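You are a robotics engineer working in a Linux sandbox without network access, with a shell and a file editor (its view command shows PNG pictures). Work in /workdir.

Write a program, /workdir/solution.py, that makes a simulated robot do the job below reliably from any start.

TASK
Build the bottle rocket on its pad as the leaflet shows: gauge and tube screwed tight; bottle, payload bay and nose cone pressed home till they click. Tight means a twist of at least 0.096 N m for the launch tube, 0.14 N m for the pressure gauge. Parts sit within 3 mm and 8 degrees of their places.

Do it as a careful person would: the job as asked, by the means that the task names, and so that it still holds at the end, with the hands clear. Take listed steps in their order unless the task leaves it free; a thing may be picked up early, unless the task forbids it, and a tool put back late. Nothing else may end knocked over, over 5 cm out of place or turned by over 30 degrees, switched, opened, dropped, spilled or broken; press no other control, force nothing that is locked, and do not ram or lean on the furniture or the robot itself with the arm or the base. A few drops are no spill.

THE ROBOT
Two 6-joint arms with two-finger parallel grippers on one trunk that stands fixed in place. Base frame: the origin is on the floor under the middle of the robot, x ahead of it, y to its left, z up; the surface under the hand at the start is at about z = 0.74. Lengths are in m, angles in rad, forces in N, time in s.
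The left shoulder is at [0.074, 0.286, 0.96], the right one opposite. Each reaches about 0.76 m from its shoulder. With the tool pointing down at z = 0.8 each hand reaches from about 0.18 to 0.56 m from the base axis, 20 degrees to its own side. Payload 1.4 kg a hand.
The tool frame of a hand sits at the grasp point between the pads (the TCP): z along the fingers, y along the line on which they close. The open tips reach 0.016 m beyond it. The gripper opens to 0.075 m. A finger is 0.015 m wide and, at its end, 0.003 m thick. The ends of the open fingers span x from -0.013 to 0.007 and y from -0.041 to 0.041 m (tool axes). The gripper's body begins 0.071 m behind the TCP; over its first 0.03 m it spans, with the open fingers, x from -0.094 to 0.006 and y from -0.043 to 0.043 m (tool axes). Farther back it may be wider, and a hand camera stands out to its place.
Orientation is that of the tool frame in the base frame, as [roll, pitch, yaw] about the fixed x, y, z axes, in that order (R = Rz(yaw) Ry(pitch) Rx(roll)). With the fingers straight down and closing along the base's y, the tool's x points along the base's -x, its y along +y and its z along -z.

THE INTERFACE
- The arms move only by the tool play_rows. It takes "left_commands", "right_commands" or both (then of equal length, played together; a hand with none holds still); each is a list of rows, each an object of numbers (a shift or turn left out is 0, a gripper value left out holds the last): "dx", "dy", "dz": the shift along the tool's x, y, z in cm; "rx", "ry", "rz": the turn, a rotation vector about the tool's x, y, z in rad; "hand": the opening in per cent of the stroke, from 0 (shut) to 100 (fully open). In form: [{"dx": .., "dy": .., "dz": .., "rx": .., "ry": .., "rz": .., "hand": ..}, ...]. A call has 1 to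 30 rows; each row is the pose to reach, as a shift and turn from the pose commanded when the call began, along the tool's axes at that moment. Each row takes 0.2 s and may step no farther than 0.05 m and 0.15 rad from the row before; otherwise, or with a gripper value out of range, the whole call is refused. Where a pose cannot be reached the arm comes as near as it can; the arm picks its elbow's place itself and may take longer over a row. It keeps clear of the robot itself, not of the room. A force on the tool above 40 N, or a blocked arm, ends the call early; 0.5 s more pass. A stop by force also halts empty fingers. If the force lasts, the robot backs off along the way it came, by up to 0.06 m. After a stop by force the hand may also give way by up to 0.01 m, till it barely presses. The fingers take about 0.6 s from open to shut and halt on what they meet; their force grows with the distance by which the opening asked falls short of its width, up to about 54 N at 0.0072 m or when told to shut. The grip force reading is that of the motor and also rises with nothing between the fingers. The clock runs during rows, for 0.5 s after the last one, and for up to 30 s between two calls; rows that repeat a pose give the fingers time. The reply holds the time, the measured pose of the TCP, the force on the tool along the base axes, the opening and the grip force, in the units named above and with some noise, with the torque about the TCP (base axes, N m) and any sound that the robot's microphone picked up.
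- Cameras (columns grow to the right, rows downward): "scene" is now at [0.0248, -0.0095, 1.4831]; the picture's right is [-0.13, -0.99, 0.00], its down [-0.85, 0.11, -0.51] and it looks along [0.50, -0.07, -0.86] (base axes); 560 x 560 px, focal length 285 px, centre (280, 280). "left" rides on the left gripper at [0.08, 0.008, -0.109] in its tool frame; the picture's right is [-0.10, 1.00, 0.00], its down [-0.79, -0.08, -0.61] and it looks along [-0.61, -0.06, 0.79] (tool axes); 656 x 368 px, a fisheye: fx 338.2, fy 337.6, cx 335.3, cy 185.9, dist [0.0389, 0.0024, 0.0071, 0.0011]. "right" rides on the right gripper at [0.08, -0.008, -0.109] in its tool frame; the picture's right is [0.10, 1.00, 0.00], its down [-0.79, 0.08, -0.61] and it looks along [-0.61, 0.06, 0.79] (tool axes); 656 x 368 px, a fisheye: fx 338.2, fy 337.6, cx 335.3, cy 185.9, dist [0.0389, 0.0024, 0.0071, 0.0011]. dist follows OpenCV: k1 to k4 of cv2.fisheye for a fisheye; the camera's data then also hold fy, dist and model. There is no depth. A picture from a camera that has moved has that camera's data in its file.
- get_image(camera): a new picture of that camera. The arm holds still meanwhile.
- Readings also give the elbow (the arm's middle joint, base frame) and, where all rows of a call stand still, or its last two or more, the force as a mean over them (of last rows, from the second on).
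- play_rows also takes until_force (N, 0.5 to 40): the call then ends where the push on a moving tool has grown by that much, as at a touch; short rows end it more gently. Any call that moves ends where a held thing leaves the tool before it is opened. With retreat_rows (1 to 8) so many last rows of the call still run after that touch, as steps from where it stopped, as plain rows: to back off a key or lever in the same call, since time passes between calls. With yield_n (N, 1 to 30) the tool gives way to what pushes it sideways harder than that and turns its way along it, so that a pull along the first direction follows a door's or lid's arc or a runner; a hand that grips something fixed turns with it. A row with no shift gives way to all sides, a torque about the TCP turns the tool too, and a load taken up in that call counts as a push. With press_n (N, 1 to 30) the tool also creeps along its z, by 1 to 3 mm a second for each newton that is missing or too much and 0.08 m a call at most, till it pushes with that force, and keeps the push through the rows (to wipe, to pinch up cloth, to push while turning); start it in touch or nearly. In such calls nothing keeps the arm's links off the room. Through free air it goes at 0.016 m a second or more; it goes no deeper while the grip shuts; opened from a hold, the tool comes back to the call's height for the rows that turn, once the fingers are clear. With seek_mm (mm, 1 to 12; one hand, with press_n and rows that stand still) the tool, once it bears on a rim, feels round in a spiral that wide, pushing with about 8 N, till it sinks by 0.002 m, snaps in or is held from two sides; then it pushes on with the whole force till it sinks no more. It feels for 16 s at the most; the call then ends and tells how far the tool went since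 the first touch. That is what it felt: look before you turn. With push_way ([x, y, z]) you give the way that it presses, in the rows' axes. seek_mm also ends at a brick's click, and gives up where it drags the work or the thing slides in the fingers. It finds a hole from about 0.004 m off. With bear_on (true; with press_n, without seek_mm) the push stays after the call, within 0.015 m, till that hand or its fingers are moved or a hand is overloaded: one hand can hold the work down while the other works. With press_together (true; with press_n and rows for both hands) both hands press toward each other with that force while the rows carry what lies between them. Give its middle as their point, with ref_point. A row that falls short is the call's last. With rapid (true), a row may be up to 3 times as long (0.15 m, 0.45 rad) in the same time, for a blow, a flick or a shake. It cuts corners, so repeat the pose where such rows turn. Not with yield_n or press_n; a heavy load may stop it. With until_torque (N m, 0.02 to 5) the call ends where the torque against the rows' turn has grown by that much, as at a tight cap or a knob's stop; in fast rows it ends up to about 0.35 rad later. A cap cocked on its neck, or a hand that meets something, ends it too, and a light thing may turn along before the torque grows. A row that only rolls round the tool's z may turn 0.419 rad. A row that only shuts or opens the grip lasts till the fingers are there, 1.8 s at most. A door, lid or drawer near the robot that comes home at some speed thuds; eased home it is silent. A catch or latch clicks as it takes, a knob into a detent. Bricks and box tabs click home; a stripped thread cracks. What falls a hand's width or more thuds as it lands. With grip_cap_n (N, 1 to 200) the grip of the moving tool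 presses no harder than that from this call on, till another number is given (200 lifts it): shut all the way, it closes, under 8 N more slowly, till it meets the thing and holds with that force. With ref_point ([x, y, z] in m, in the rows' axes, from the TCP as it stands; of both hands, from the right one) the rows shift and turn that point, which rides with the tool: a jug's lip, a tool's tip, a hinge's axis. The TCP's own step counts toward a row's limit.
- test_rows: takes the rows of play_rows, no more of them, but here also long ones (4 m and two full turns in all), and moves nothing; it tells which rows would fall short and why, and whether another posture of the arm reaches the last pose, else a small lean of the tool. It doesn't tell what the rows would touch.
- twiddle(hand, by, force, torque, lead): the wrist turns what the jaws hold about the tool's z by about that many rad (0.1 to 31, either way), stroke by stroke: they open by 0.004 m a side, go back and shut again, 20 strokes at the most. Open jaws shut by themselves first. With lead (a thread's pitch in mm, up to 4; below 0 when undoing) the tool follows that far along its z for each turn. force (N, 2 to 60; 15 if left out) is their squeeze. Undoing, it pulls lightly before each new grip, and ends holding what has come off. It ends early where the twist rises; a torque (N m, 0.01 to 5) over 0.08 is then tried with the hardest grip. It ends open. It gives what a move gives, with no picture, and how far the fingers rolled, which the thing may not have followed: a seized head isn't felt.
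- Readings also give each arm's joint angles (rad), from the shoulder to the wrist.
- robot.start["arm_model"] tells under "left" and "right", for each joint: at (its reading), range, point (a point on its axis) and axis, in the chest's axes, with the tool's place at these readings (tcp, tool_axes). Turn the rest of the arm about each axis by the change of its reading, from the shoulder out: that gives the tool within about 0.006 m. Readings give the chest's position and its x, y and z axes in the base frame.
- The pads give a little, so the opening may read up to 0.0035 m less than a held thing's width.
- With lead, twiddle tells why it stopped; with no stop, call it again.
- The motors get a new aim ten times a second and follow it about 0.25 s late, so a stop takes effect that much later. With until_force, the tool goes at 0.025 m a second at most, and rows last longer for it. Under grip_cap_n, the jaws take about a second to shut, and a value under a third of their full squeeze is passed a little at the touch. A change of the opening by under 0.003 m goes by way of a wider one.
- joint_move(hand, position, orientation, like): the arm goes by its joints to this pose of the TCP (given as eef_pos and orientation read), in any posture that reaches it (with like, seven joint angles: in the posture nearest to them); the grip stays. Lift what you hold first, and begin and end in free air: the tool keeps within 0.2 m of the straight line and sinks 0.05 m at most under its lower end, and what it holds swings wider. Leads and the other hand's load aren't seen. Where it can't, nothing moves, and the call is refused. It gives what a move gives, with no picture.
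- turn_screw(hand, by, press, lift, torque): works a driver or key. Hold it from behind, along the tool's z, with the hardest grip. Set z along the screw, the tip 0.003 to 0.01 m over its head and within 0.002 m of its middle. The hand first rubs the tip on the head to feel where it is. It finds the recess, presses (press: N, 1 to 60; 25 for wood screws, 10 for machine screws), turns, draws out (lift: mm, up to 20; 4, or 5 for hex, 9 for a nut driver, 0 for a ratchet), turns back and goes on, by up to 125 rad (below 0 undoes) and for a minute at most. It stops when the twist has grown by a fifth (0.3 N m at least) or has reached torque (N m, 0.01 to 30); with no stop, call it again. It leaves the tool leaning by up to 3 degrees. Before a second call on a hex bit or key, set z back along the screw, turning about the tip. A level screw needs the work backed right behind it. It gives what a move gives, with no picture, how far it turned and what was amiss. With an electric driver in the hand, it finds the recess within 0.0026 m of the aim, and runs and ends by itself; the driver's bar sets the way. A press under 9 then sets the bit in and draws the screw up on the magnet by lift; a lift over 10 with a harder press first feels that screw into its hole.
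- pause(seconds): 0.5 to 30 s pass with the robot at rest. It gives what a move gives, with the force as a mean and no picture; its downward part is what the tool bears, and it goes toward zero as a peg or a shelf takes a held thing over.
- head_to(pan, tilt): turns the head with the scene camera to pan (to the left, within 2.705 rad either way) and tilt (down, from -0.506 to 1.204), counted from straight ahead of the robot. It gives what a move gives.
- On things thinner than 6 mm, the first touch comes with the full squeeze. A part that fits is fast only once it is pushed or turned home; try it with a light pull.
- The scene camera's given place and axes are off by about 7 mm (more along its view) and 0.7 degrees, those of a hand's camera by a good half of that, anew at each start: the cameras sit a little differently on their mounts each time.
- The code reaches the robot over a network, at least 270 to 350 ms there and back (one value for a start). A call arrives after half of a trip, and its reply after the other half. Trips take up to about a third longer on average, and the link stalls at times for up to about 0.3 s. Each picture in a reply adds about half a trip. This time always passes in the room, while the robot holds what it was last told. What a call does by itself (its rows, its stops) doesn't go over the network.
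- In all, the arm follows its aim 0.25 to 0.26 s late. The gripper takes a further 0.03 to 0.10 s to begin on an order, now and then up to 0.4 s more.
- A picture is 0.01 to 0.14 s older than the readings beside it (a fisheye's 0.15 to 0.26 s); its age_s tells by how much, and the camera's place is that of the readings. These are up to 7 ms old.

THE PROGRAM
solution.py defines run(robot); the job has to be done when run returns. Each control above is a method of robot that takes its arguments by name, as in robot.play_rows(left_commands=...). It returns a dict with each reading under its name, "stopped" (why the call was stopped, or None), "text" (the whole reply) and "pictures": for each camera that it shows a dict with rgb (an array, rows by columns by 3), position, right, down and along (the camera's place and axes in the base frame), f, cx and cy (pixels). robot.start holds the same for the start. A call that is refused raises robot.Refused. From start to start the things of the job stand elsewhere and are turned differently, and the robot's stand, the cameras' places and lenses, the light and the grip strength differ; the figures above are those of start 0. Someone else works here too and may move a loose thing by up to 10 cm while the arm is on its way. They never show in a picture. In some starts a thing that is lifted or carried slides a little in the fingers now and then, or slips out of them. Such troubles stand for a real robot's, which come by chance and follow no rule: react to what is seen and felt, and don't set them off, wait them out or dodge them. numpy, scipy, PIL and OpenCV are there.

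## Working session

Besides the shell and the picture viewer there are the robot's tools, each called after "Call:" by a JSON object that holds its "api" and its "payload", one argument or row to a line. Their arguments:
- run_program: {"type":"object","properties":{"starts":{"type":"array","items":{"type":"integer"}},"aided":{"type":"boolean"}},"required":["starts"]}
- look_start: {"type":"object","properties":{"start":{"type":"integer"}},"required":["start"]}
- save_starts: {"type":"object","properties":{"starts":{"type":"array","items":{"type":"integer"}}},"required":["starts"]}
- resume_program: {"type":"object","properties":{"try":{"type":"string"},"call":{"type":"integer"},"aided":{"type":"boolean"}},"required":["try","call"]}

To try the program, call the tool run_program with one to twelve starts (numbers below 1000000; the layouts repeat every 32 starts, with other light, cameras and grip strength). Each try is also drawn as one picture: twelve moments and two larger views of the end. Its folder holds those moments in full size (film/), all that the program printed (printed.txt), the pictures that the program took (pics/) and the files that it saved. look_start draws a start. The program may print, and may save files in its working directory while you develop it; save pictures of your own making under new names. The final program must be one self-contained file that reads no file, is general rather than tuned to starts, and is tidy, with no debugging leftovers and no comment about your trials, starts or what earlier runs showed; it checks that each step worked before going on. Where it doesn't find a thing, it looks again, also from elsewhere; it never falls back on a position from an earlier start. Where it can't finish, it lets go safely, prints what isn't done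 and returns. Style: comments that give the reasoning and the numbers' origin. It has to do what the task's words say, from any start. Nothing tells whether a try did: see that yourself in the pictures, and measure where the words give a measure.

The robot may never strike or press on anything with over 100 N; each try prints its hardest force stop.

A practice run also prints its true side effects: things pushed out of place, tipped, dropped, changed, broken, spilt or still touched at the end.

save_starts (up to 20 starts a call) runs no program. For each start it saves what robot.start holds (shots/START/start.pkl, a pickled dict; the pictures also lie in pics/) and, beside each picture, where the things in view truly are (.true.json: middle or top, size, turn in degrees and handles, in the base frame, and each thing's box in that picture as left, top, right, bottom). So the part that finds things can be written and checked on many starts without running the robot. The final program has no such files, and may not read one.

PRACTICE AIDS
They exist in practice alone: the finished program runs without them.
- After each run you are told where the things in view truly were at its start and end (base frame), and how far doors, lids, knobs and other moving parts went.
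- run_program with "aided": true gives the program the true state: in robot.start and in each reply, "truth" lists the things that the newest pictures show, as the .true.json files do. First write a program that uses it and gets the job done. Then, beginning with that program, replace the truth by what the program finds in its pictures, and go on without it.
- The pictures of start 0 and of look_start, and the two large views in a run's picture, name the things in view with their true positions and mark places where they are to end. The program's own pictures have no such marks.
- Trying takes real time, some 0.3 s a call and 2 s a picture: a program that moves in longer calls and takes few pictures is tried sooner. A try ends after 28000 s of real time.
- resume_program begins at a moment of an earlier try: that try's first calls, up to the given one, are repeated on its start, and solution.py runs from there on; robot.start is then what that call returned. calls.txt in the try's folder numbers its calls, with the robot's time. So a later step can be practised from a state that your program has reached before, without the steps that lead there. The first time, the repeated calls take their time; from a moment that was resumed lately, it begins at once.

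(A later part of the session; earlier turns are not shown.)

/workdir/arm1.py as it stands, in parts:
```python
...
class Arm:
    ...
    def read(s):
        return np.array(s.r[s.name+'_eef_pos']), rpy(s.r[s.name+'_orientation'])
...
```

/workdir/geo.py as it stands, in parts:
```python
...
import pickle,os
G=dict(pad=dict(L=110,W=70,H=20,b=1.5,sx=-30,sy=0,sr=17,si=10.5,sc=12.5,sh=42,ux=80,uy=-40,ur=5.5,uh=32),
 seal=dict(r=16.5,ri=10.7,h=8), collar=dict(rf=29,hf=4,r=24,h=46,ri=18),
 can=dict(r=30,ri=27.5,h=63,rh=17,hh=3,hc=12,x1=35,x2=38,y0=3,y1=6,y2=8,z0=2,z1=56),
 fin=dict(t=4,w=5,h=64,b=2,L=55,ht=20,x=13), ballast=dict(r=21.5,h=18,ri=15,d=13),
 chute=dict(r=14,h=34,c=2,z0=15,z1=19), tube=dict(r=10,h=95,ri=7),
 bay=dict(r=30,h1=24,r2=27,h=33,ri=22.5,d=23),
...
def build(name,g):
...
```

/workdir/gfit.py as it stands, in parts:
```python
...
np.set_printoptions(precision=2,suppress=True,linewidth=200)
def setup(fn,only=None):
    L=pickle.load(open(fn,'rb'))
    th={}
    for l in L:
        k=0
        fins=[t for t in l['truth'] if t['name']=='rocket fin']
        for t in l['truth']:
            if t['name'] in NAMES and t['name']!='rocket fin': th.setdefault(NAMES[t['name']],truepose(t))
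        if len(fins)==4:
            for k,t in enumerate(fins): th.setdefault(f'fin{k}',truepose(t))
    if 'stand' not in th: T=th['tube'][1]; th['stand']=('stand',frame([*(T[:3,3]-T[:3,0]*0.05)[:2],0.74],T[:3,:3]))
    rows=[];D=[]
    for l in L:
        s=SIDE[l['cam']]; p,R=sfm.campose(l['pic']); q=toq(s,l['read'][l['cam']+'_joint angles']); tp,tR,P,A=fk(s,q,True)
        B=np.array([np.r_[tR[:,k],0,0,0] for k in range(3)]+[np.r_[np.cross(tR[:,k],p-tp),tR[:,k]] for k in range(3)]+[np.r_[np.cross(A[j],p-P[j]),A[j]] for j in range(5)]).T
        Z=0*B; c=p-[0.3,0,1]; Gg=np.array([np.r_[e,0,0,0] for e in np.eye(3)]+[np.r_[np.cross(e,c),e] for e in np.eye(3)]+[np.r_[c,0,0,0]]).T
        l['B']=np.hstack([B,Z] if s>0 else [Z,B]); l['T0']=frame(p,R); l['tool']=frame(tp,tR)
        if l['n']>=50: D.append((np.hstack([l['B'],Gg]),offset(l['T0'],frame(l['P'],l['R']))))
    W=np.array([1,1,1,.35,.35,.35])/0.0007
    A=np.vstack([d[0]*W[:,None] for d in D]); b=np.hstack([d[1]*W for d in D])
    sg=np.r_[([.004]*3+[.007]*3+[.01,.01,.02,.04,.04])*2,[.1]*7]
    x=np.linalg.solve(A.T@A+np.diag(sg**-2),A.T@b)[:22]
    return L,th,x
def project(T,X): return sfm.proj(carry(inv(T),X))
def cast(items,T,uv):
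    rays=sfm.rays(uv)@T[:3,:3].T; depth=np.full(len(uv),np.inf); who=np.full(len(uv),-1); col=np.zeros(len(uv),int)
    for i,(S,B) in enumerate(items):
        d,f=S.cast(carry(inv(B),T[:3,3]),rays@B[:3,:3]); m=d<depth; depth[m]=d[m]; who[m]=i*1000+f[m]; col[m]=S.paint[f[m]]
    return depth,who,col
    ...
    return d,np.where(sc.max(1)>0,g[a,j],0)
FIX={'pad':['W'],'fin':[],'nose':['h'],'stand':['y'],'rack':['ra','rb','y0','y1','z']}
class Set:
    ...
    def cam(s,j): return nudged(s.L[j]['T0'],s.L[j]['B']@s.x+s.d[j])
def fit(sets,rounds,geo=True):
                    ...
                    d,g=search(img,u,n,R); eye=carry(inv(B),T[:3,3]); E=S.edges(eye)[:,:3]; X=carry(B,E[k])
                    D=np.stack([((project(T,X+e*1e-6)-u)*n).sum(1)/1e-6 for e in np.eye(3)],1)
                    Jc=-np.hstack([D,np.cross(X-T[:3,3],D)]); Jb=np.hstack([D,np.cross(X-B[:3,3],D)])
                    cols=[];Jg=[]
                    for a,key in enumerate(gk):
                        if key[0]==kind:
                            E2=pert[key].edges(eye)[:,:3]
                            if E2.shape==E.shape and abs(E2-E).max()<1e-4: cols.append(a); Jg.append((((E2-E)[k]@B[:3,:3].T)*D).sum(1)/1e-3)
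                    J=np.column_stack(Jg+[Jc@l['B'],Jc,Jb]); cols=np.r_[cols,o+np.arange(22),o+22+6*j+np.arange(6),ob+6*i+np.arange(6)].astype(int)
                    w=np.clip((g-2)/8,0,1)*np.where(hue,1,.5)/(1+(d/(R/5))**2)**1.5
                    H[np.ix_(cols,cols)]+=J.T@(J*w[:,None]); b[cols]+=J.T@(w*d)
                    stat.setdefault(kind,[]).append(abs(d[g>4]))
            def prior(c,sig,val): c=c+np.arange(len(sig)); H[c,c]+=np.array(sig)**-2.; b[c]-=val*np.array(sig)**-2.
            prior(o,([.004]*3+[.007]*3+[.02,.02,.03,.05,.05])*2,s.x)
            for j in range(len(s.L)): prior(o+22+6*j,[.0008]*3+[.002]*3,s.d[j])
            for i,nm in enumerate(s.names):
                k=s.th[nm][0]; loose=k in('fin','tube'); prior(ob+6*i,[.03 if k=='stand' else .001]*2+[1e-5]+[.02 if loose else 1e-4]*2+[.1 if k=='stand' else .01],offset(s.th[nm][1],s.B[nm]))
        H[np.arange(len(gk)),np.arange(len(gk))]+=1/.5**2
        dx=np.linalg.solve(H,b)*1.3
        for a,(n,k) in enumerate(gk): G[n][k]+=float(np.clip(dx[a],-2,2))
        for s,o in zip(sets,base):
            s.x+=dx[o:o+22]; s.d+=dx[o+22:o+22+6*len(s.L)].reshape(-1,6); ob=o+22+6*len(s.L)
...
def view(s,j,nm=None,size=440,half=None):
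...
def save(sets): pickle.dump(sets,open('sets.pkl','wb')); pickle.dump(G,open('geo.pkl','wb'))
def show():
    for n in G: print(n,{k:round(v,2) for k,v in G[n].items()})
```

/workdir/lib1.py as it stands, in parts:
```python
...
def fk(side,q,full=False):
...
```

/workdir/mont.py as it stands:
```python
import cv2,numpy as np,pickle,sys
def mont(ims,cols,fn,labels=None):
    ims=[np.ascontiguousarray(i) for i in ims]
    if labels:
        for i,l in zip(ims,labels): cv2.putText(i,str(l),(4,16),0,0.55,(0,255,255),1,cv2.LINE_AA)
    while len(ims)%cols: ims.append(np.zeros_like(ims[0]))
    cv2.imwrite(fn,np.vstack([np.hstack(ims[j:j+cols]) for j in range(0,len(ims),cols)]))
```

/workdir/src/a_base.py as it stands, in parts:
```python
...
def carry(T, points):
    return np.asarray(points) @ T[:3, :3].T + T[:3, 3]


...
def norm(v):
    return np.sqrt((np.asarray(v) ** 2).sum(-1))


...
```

View /workdir/v/a.png

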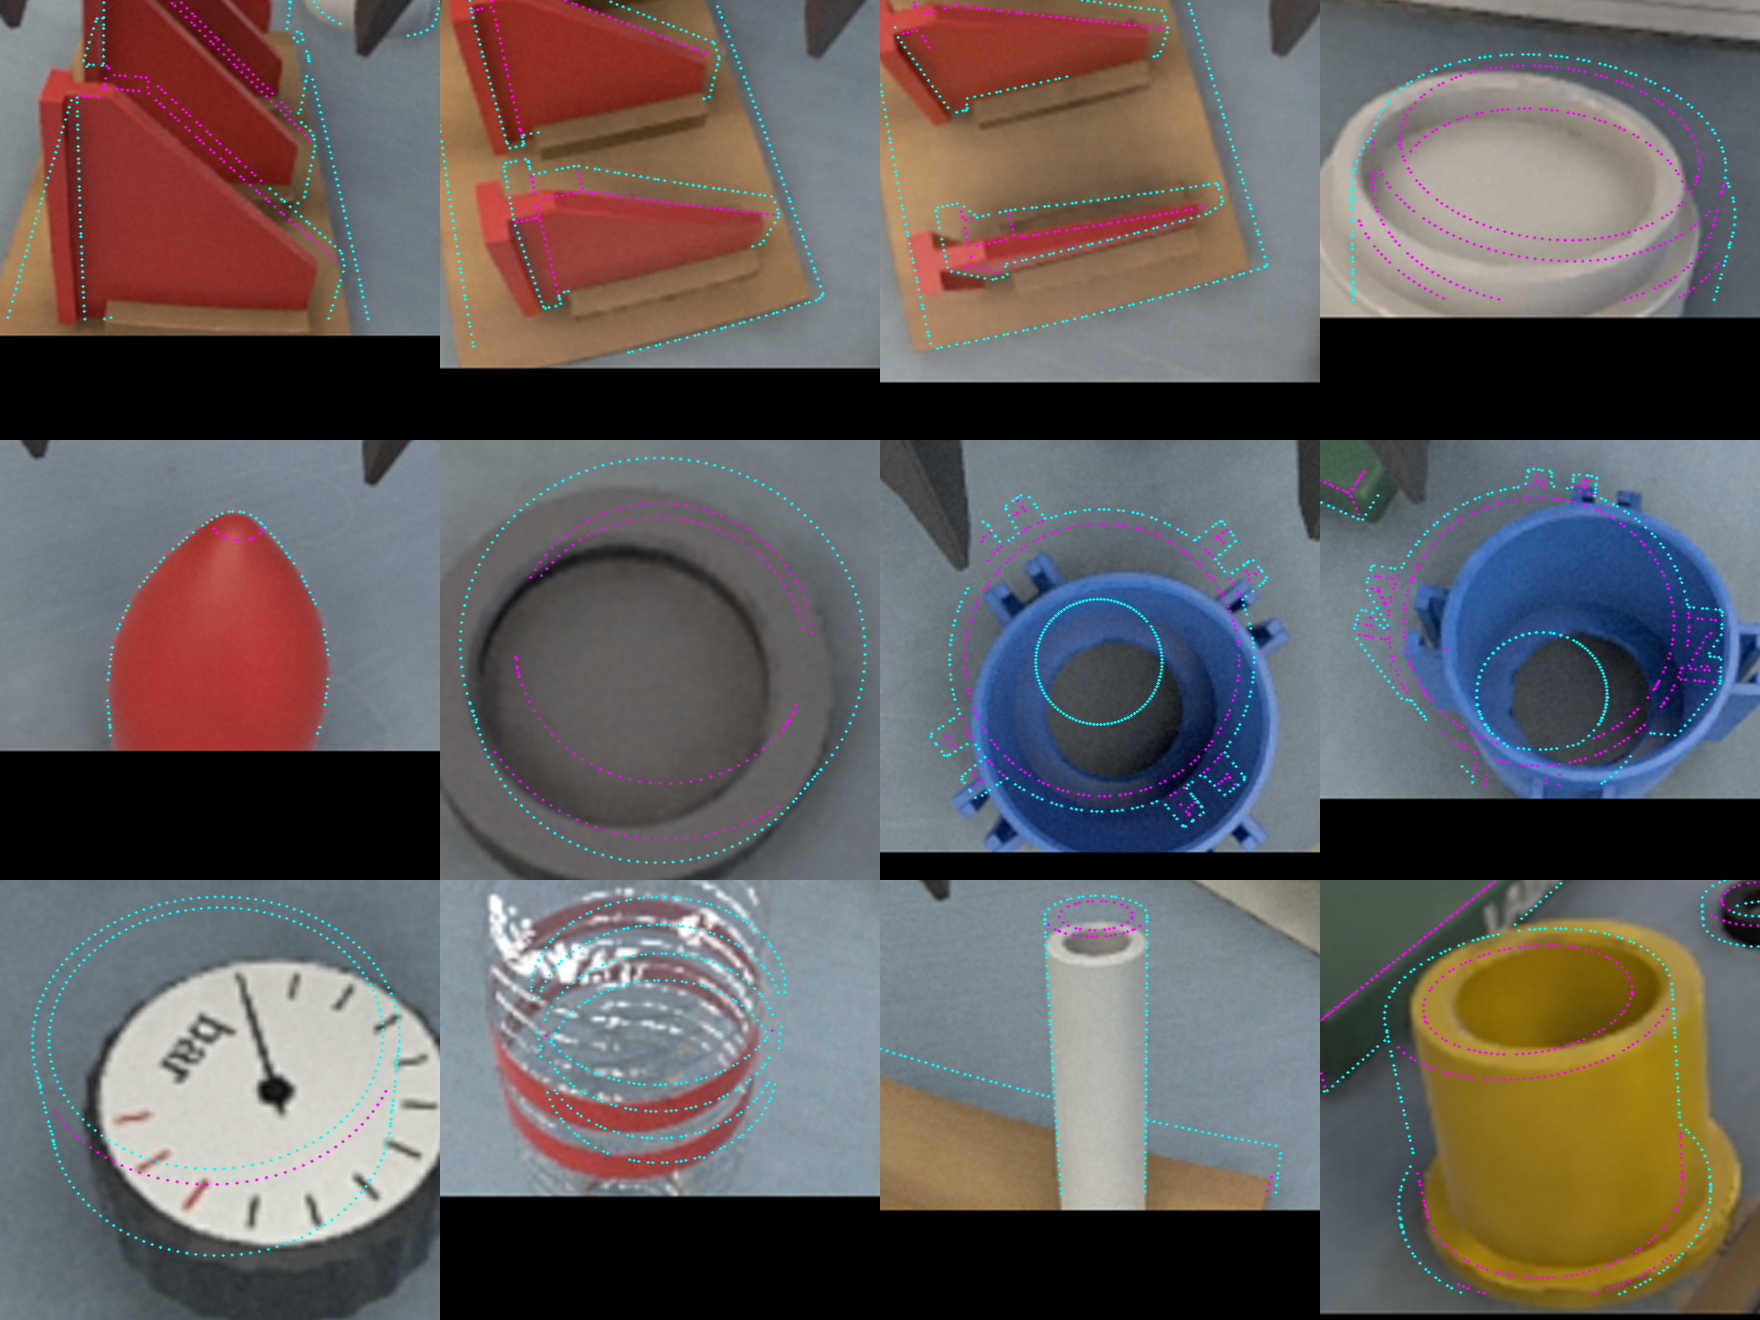

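```bash
cd /workdir; rm geo.pkl; cat >> gfit.py <<'E'
RGB=np.array([(110,125,138),(65,90,65),(150,35,30),(180,140,20),(35,75,150),(160,80,30),(150,110,65),(190,188,180),(110,110,112),(75,73,72),(25,25,25),(130,95,20),(45,45,45)],np.float32)
def coarse(s,win=28):
    shapes={n:build(n,G[n]) for n in G if n!='finger'}; obs=[]
    for j,l in enumerate(s.L):
        if l['tag'].startswith(('hys','open')): continue
        T=s.cam(j); img=l['pic']['rgb'].astype(np.float32); items=[(shapes[s.th[n][0]],s.B[n]) for n in s.names]
        for i,nm in enumerate(s.names):
            if nm not in('collar','can','nose','seal','ballast','chute','bay','gauge','pad'): continue
            S,B=items[i]; X=carry(B,S.centre); cs=S.corners
            if nm=='pad': X=carry(B,[-.03,0,.03]); cs=np.array(list(itertools.product((-.05,-.01),(-.02,.02),(.02,.042))))
            if norm(X-T[:3,3])>.4 or carry(inv(T),X)[2]<.05: continue
            u=project(T,carry(B,cs)); lo=np.maximum(u.min(0)-4,0).astype(int); hi=np.minimum(u.max(0)+4,[655,367]).astype(int)
            if (hi-lo<0.6*(u.max(0)-u.min(0))).any() or s.mask[l['cam']][lo[1]:hi[1],lo[0]:hi[0]].mean()<.9: continue
            gx,gy=np.meshgrid(np.arange(lo[0],hi[0]),np.arange(lo[1],hi[1])); _,_,c=cast(items,T,np.c_[gx.ravel(),gy.ravel()].astype(float))
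            tp=RGB[c].reshape(*gx.shape,3); big=cv2.copyMakeBorder(img,win,win,win,win,cv2.BORDER_REPLICATE)[lo[1]:hi[1]+2*win,lo[0]:hi[0]+2*win]
            m=cv2.matchTemplate(big,tp,cv2.TM_CCOEFF_NORMED); _,v,_,at=cv2.minMaxLoc(m)
            if v>.6: obs.append((j,X,project(T,X)+np.array(at)-win))
    from scipy.optimize import least_squares
    sg=np.array(([.004]*3+[.007]*3+[.02,.02,.03,.05,.05])*2)
    def f(x): s.x=x; return np.r_[np.hstack([project(s.cam(j),X)-u for j,X,u in obs])/2,x/sg]
    r=least_squares(f,s.x,loss='soft_l1',x_scale=sg); s.x=r.x; print(len(obs),np.median(abs(r.fun))*2,(r.x*1000).round(1))
E
cat > t.py <<'E'
from gfit import *
sets=[Set('s4.pkl'),Set('s0.pkl')]
for s in sets: coarse(s); coarse(s,12)
fit(sets,[5,4],False); save(sets)
fit(sets,[5,4,4,3,3,3,2.5,2.5]); save(sets); show()
s=sets[0]; o=64
mont([view(s,o+j,n) for j,n in[(0,'fin0'),(1,'fin0'),(3,'fin0'),(6,'bay'),(8,'nose'),(9,'ballast'),(16,'can'),(18,'can'),(20,'gauge'),(22,'bottle'),(24,'tube')]]+[view(sets[1],64+15,'collar')],4,'v/a.png')
E
export OMP_NUM_THREADS=1 OPENBLAS_NUM_THREADS=1; time python3 t.py | grep -v '^[345] '
```

```text
53 1.714024485958518 [ -8.5   9.5  -3.2  -3.1   2.4 -12.1  18.9  21.7  -5.9  38.5  46.5   0.2   3.3  -1.   15.5  -1.8   1.5  -4.1  10.   -1.9   4.7  10.9]
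54 1.4506498084534982 [ -7.8   8.3  -3.   -3.    2.5 -11.9  21.2  21.2  -6.8  38.7  46.1  -0.1   3.   -0.4  14.9   0.9   1.6  -2.5   7.8   0.5   3.1  13.2]
68 1.2466984005892385 [ -1.8   1.7  -1.   -6.9  -1.   10.3 -11.6   3.7  -1.3  -0.4 -42.3  -4.8   2.1 -13.7   5.1  18.7 -16.6 -19.4  14.6   9.4  11.6 -22.8]
61 1.1875228892277079 [ -1.5   1.5  -1.   -8.3  -0.6   8.4 -12.    3.   -1.4   0.4 -42.4  -4.2   0.7 -13.6   1.6  15.8 -10.7 -12.5  15.7   8.5  11.  -17.3]
2.5 {'pad': 0.34, 'bottle': 0.87, 'can': 0.58, 'gauge': 0.44, 'collar': 0.35, 'fin': 0.42, 'ballast': 0.62, 'chute': 0.67, 'rack': 0.37, 'bay': 0.38, 'nose': 0.25, 'seal': 0.46, 'stand': 0.27, 'tube': 0.27}
2.5 {'pad': 0.33, 'bottle': 0.82, 'can': 0.55, 'gauge': 0.44, 'collar': 0.34, 'fin': 0.42, 'ballast': 0.58, 'chute': 0.65, 'rack': 0.3, 'bay': 0.36, 'nose': 0.22, 'seal': 0.45, 'stand': 0.25, 'tube': 0.26}
pad {'L': 112.66, 'W': 70, 'H': 17.21, 'b': -0.02, 'sx': -27.87, 'sy': 0.14, 'sr': 16.11, 'si': 10.28, 'sc': 11.94, 'sh': 38.67, 'ux': 81.13, 'uy': -39.09, 'ur': 3.85, 'uh': 28.87}
seal {'r': 16.56, 'ri': 10.14, 'h': 5.83}
collar {'rf': 29.18, 'hf': 3.19, 'r': 24.14, 'h': 43.82, 'ri': 17.12}
can {'r': 29.82, 'ri': 27.08, 'h': 61.08, 'rh': 18.26, 'hh': 3.42, 'hc': 12.0, 'x1': 35.05, 'x2': 37.78, 'y0': 2.68, 'y1': 5.75, 'y2': 7.92, 'z0': -0.41, 'z1': 54.33}
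fin {'t': 4.06, 'w': 5.03, 'h': 61.92, 'b': 1.96, 'L': 55.22, 'ht': 19.38, 'x': 12.01}
ballast {'r': 21.77, 'h': 15.52, 'ri': 15.36, 'd': 10.67}
chute {'r': 13.57, 'h': 31.52, 'c': 1.28, 'z0': 14.02, 'z1': 18.44}
tube {'r': 9.93, 'h': 93.59, 'ri': 6.22}
bay {'r': 30.05, 'h1': 23.1, 'r2': 26.02, 'h': 31.7, 'ri': 23.22, 'd': 23.14}
nose {'r0': 29.7, 'r1': 29.24, 'r2': 29.71, 'r3': 28.18, 'r4': 24.27, 'r5': 17.22, 'r6': 10.63, 'r7': 5.25, 'h': 93}
gauge {'r': 19.37, 'h': 27.6, 'z0': 12.67, 'rd': 17.77, 'rb': 11.54}
bottle {'r': 26.03, 'z0': 66.69, 'z1': 75.35, 'z2': 85.79, 'z3': 93.76, 'rn': 15.27, 'z4': 11.45, 'z5': 13.57}
rack {'x': 41.99, 'y': 80.01, 'h': 3.96, 'ra': -16, 'rb': 26, 'y0': 2.5, 'y1': 7, 'z': 15}
stand {'x': 86.18, 'y': 32, 'h': 20.6}
finger {'xa': 2, 'xb': -5, 'za': 16, 'ta': 2.5, 'xm': 3, 'tm': 6, 'xn': -17, 'xc': 6, 'zc': -58, 'tc': 28, 'xd': -64, 'td': 24, 'xe': 5, 'te': 24, 'ze': -40}
real	0m41.259s
user	0m40.215s
sys	0m0.646s
```

View /workdir/v/a.png

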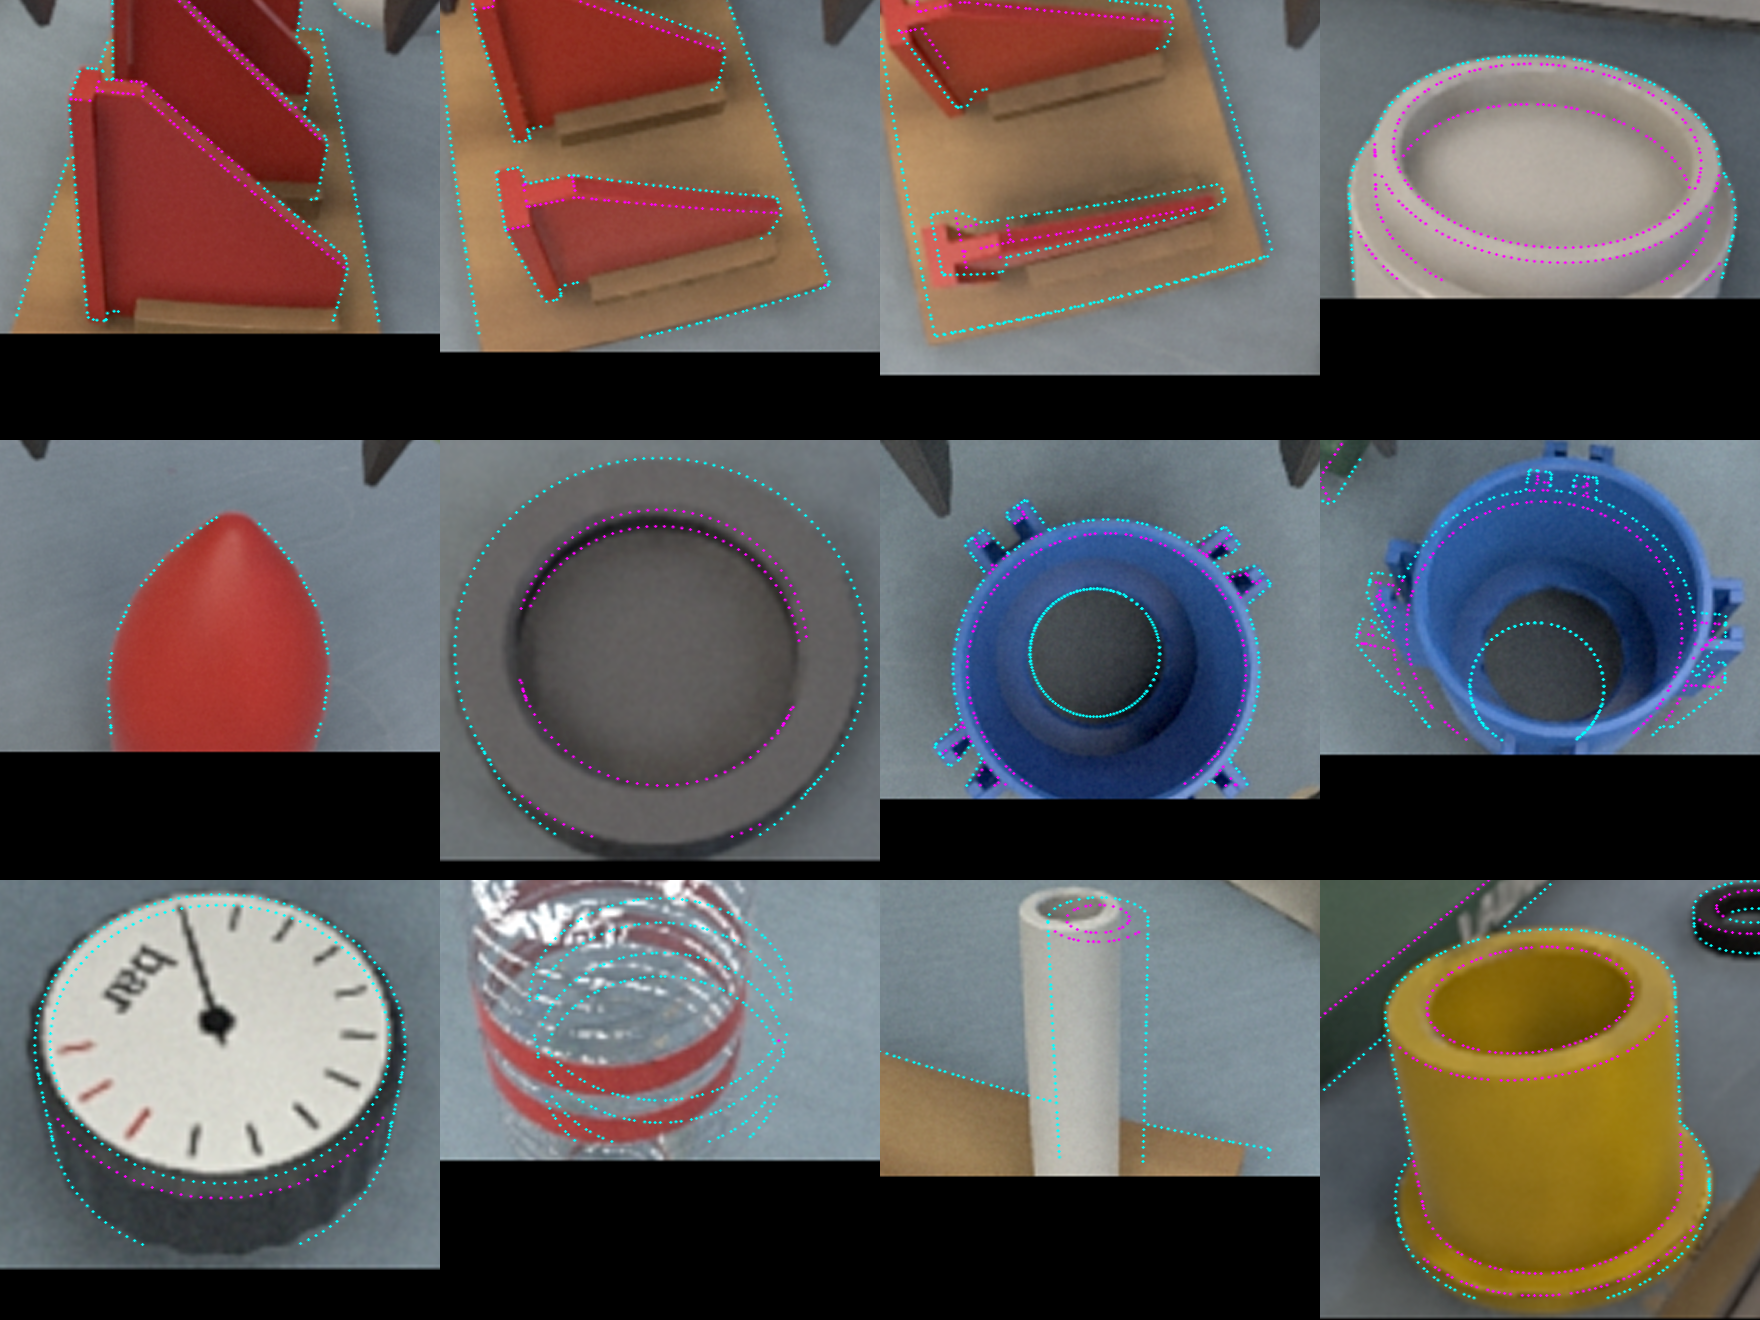

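```bash
cd /workdir; rm geo.pkl; python3 - <<'E'
s=open('gfit.py').read()
s=s.replace("for j in range(5)]).T\n","for j in range(5)]+[np.r_[e,0,0,0] for e in np.eye(3)]+[np.r_[np.cross(e,p-P[0]),e] for e in np.eye(3)[:2]]+[np.r_[np.cross(A[j],p-P[j]),A[j]]*grav(s,q)[j] for j in range(1,5)]).T\n")
s=s.replace("def setup(","""NA=20; SG=np.array(([.004]*3+[.007]*3+[.02,.02,.03,.05,.05]+[.004]*3+[.005]*2+[.003,.005,.01,.01])*2)
def grav(side,q):
    p,R,P,A=fk(side,q,True)
    cm=[(P[1]+P[2])/2,(P[2]+P[3])/2,(P[3]+P[4])/2,P[4]+R[:,2]*0.06]; m=[1.2,1.0,0.4,0.9]; first=[1,2,3,5]
    return np.array([sum(A[j]@np.cross(c-P[j],[0,0,-9.8*mm]) for c,mm,f in zip(cm,m,first) if f>=j) for j in range(6)])
def setup(""")
s=s.replace("sg=np.r_[([.004]*3+[.007]*3+[.01,.01,.02,.04,.04])*2,[.1]*7]","sg=np.r_[SG*.6,[.1]*7]")
s=s.replace("([.004]*3+[.007]*3+[.02,.02,.03,.05,.05])*2,s.x","SG,s.x").replace("sg=np.array(([.004]*3+[.007]*3+[.02,.02,.03,.05,.05])*2)","sg=SG")
s=s.replace("[:22]","[:40]").replace("o+22","o+40").replace("off+=22","off+=40").replace("arange(22)","arange(40)")
s=s.replace("FIX={'pad':['W'],'fin':[],'nose':['h'],'stand':['y'],","FIX={'pad':['W','sh','b'],'fin':['h'],'nose':['h'],'stand':['y','h'],'collar':['h'],'tube':['h'],'ballast':['h'],'gauge':['h'],")
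s=s.replace("'bay','gauge','pad')","'bay','gauge','pad','tube','bottle','stand','fin0')").replace("<0.6*(u","<0.5*(u").replace(".mean()<.9",".mean()<.8").replace("if v>.6","if v>(.35 if nm=='bottle' else .55)")
s=s.replace("(r.x*1000).round(1))","(r.x*1000).round(0).reshape(2,-1))")
open('gfit.py','w').write(s)
s=open('geo.py').read()
s=s.replace("L=110,W=70,H=20,b=1.5,sx=-30,sy=0,sr=17,si=10.5,sc=12.5,sh=42,ux=80,uy=-40,ur=5.5,uh=32","L=112.5,W=70,H=20,b=0.8,sx=-28,sy=0,sr=16,si=10.3,sc=12,sh=42,ux=81,uy=-39,ur=4.5,uh=32").replace("0.0125","0.010")
open('geo.py','w').write(s)
E
cat > t.py <<'E'
from gfit import *
sets=[Set('s4.pkl'),Set('s0.pkl')]
for s in sets: coarse(s,32); coarse(s,24); coarse(s,12)
fit(sets,[5,4],False); save(sets)
fit(sets,[5,4,4,3,3,3,2.5,2.5,2.5,2.5]); save(sets); show()
for s in sets: print((s.x*1000).round(0).reshape(2,-1), (s.d.std(0)*1000))
s=sets[0]; o=64
mont([view(s,o+j,n) for j,n in[(0,'fin0'),(1,'fin0'),(3,'fin0'),(6,'bay'),(8,'nose'),(9,'ballast'),(16,'can'),(18,'can'),(20,'gauge'),(22,'bottle'),(24,'tube')]]+[view(sets[1],64+15,'collar')],4,'v/a.png')
E
export OMP_NUM_THREADS=1 OPENBLAS_NUM_THREADS=1; time python3 t.py | grep -v '^[345] '
```

```text
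102 1.0093992961971878 [[ -1.   3.  -0.   0.  -6. -20.  14.  -2.   5.  52.  48.  12.   4. -10. -13. -22.   1.   1.   2.   2.]
 [  1.   1.  -2.   5.  -3.   2.  -1.  20.   6.   1.  14.   3.   2.  -0.   1. -11.  -0.   0.   0.   2.]]
111 1.077561511280038 [[ -1.   4.  -1.  -0.  -8. -20.  14.   6.  10.  48.  47.  11.   3. -10. -17. -27.   1.  -0.   4.   3.]
 [  1.   0.  -1.   3.  -6.   2.  -3.  26.  -4.   8.  15.   3.   3.   0.   0. -10.  -1.   1.  -3.   2.]]
110 1.0202684792580072 [[ -1.   4.  -1.   1.  -7. -21.  14.   8.   9.  47.  46.  10.   3. -10. -16. -30.   1.  -0.   5.   3.]
 [  1.   1.  -1.   4.  -4.   2.  -2.  25.  -2.   7.  15.   2.   3.  -0.   0. -10.  -1.   1.  -1.   1.]]
121 0.6629236049056573 [[ -1.   2.  -0.  -2.  -7.  19. -11.  -7.   6.  -5. -42.   3.  -3.  -1.   1.  -5.   1.   1.   1.  -3.]
 [  1.   2. -10.  -1.   2. -14. -14.  -2.  16.  26. -35.  10.  -0.  -2.  -8.  -8.   0.   1.   2.   2.]]
115 0.5663441191048122 [[ -2.   2.  -0.  -1.  -2.  19. -11.  -9.  15. -10. -42.   2.  -3.   0.   2.  -6.   1.   0.   3.  -1.]
 [  1.   2. -10.  -3.   0.  -9.  -8.   6.  19.  21. -33.  10.  -2.  -1.  -6. -10.  -0.  -0.   1.   3.]]
115 0.5893506121467011 [[ -2.   2.  -0.  -1.  -2.  20. -10.  -7.  11.  -6. -43.   2.  -3.  -0.   2.  -5.   1.   0.   3.  -1.]
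 [  0.   2. -11.  -2.   1.  -9.  -8.   7.  21.  19. -33.  10.  -2.  -1.  -5. -10.  -0.   0.  -1.   4.]]
2.5 {'pad': 0.24, 'can': 0.4, 'bottle': 0.84, 'gauge': 0.3, 'collar': 0.34, 'fin': 0.22, 'ballast': 0.39, 'chute': 0.32, 'rack': 0.2, 'bay': 0.23, 'nose': 0.2, 'seal': 0.3, 'stand': 0.2, 'tube': 0.19}
2.5 {'pad': 0.24, 'can': 0.37, 'bottle': 0.81, 'gauge': 0.3, 'collar': 0.35, 'fin': 0.22, 'ballast': 0.39, 'chute': 0.32, 'rack': 0.19, 'bay': 0.23, 'nose': 0.18, 'seal': 0.29, 'stand': 0.2, 'tube': 0.19}
2.5 {'pad': 0.24, 'can': 0.36, 'bottle': 0.83, 'gauge': 0.3, 'collar': 0.34, 'fin': 0.22, 'ballast': 0.39, 'chute': 0.31, 'rack': 0.19, 'bay': 0.23, 'nose': 0.17, 'seal': 0.3, 'stand': 0.2, 'tube': 0.18}
2.5 {'pad': 0.24, 'can': 0.35, 'bottle': 0.86, 'gauge': 0.31, 'collar': 0.33, 'fin': 0.22, 'ballast': 0.39, 'chute': 0.3, 'rack': 0.19, 'bay': 0.23, 'nose': 0.16, 'seal': 0.3, 'stand': 0.2, 'tube': 0.19}
pad {'L': 113.1, 'W': 70, 'H': 20.53, 'b': 0.8, 'sx': -27.87, 'sy': -0.99, 'sr': 16.17, 'si': 10.22, 'sc': 11.7, 'sh': 42, 'ux': 82.68, 'uy': -38.03, 'ur': 2.49, 'uh': 30.07}
seal {'r': 16.48, 'ri': 10.52, 'h': 6.85}
collar {'rf': 29.11, 'hf': 4.43, 'r': 23.95, 'h': 46, 'ri': 17.3}
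can {'r': 29.7, 'ri': 27.85, 'h': 62.9, 'rh': 19.23, 'hh': 2.73, 'hc': 12.0, 'x1': 35.1, 'x2': 37.99, 'y0': 2.65, 'y1': 5.64, 'y2': 7.98, 'z0': 1.82, 'z1': 55.68}
fin {'t': 4.1, 'w': 5.04, 'h': 64, 'b': 1.96, 'L': 55.15, 'ht': 21.21, 'x': 11.85}
ballast {'r': 21.25, 'h': 18, 'ri': 14.62, 'd': 12.79}
chute {'r': 13.57, 'h': 33.95, 'c': 2.85, 'z0': 14.88, 'z1': 19.49}
tube {'r': 9.96, 'h': 95, 'ri': 6.51}
bay {'r': 30.19, 'h1': 24.04, 'r2': 26.19, 'h': 32.56, 'ri': 23.32, 'd': 23.96}
nose {'r0': 29.08, 'r1': 29.22, 'r2': 29.65, 'r3': 28.28, 'r4': 24.56, 'r5': 17.69, 'r6': 11.02, 'r7': 5.7, 'h': 93}
gauge {'r': 19.69, 'h': 28, 'z0': 13.18, 'rd': 17.97, 'rb': 11.53}
bottle {'r': 26.37, 'z0': 73.03, 'z1': 81.72, 'z2': 91.21, 'z3': 99.6, 'rn': 15.28, 'z4': 15.03, 'z5': 19.01}
rack {'x': 42.24, 'y': 80.78, 'h': 5.2, 'ra': -16, 'rb': 26, 'y0': 2.5, 'y1': 7, 'z': 15}
stand {'x': 85.61, 'y': 32, 'h': 22}
finger {'xa': 2, 'xb': -5, 'za': 16, 'ta': 2.5, 'xm': 3, 'tm': 6, 'xn': -17, 'xc': 6, 'zc': -58, 'tc': 28, 'xd': -64, 'td': 24, 'xe': 5, 'te': 24, 'ze': -40}
[[  2.   2.   2.   1.  -9. -21.  14.  15. -12.  58.  41.   7.   5.  -3.  -5. -22.   1.  -0.  11.   9.]
 [  1.   0.  -1.   3.  -2.   5.   4.  12.   2.  10.  15.  -0.  -1.  -3.  -2. -19.   0.  -2.  10.  13.]] [0.75 0.53 0.52 0.94 0.91 1.34]
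[[ -0.   3.   1.   0.  -2.  18. -10.   7.  -2.  -2. -45.  -2.  -1.  -1.  -4. -15.   1.  -0.   8.   2.]
 [  2.   2.  -9.  -1.  -3. -10.  -9.  13.   9.  25. -34.   5.  -4.  -4.  -2. -24.   0.  -1.   9.   9.]] [0.56 0.56 0.33 0.84 0.88 1.1 ]
real	0m57.616s
user	0m56.513s
sys	0m0.625s
```

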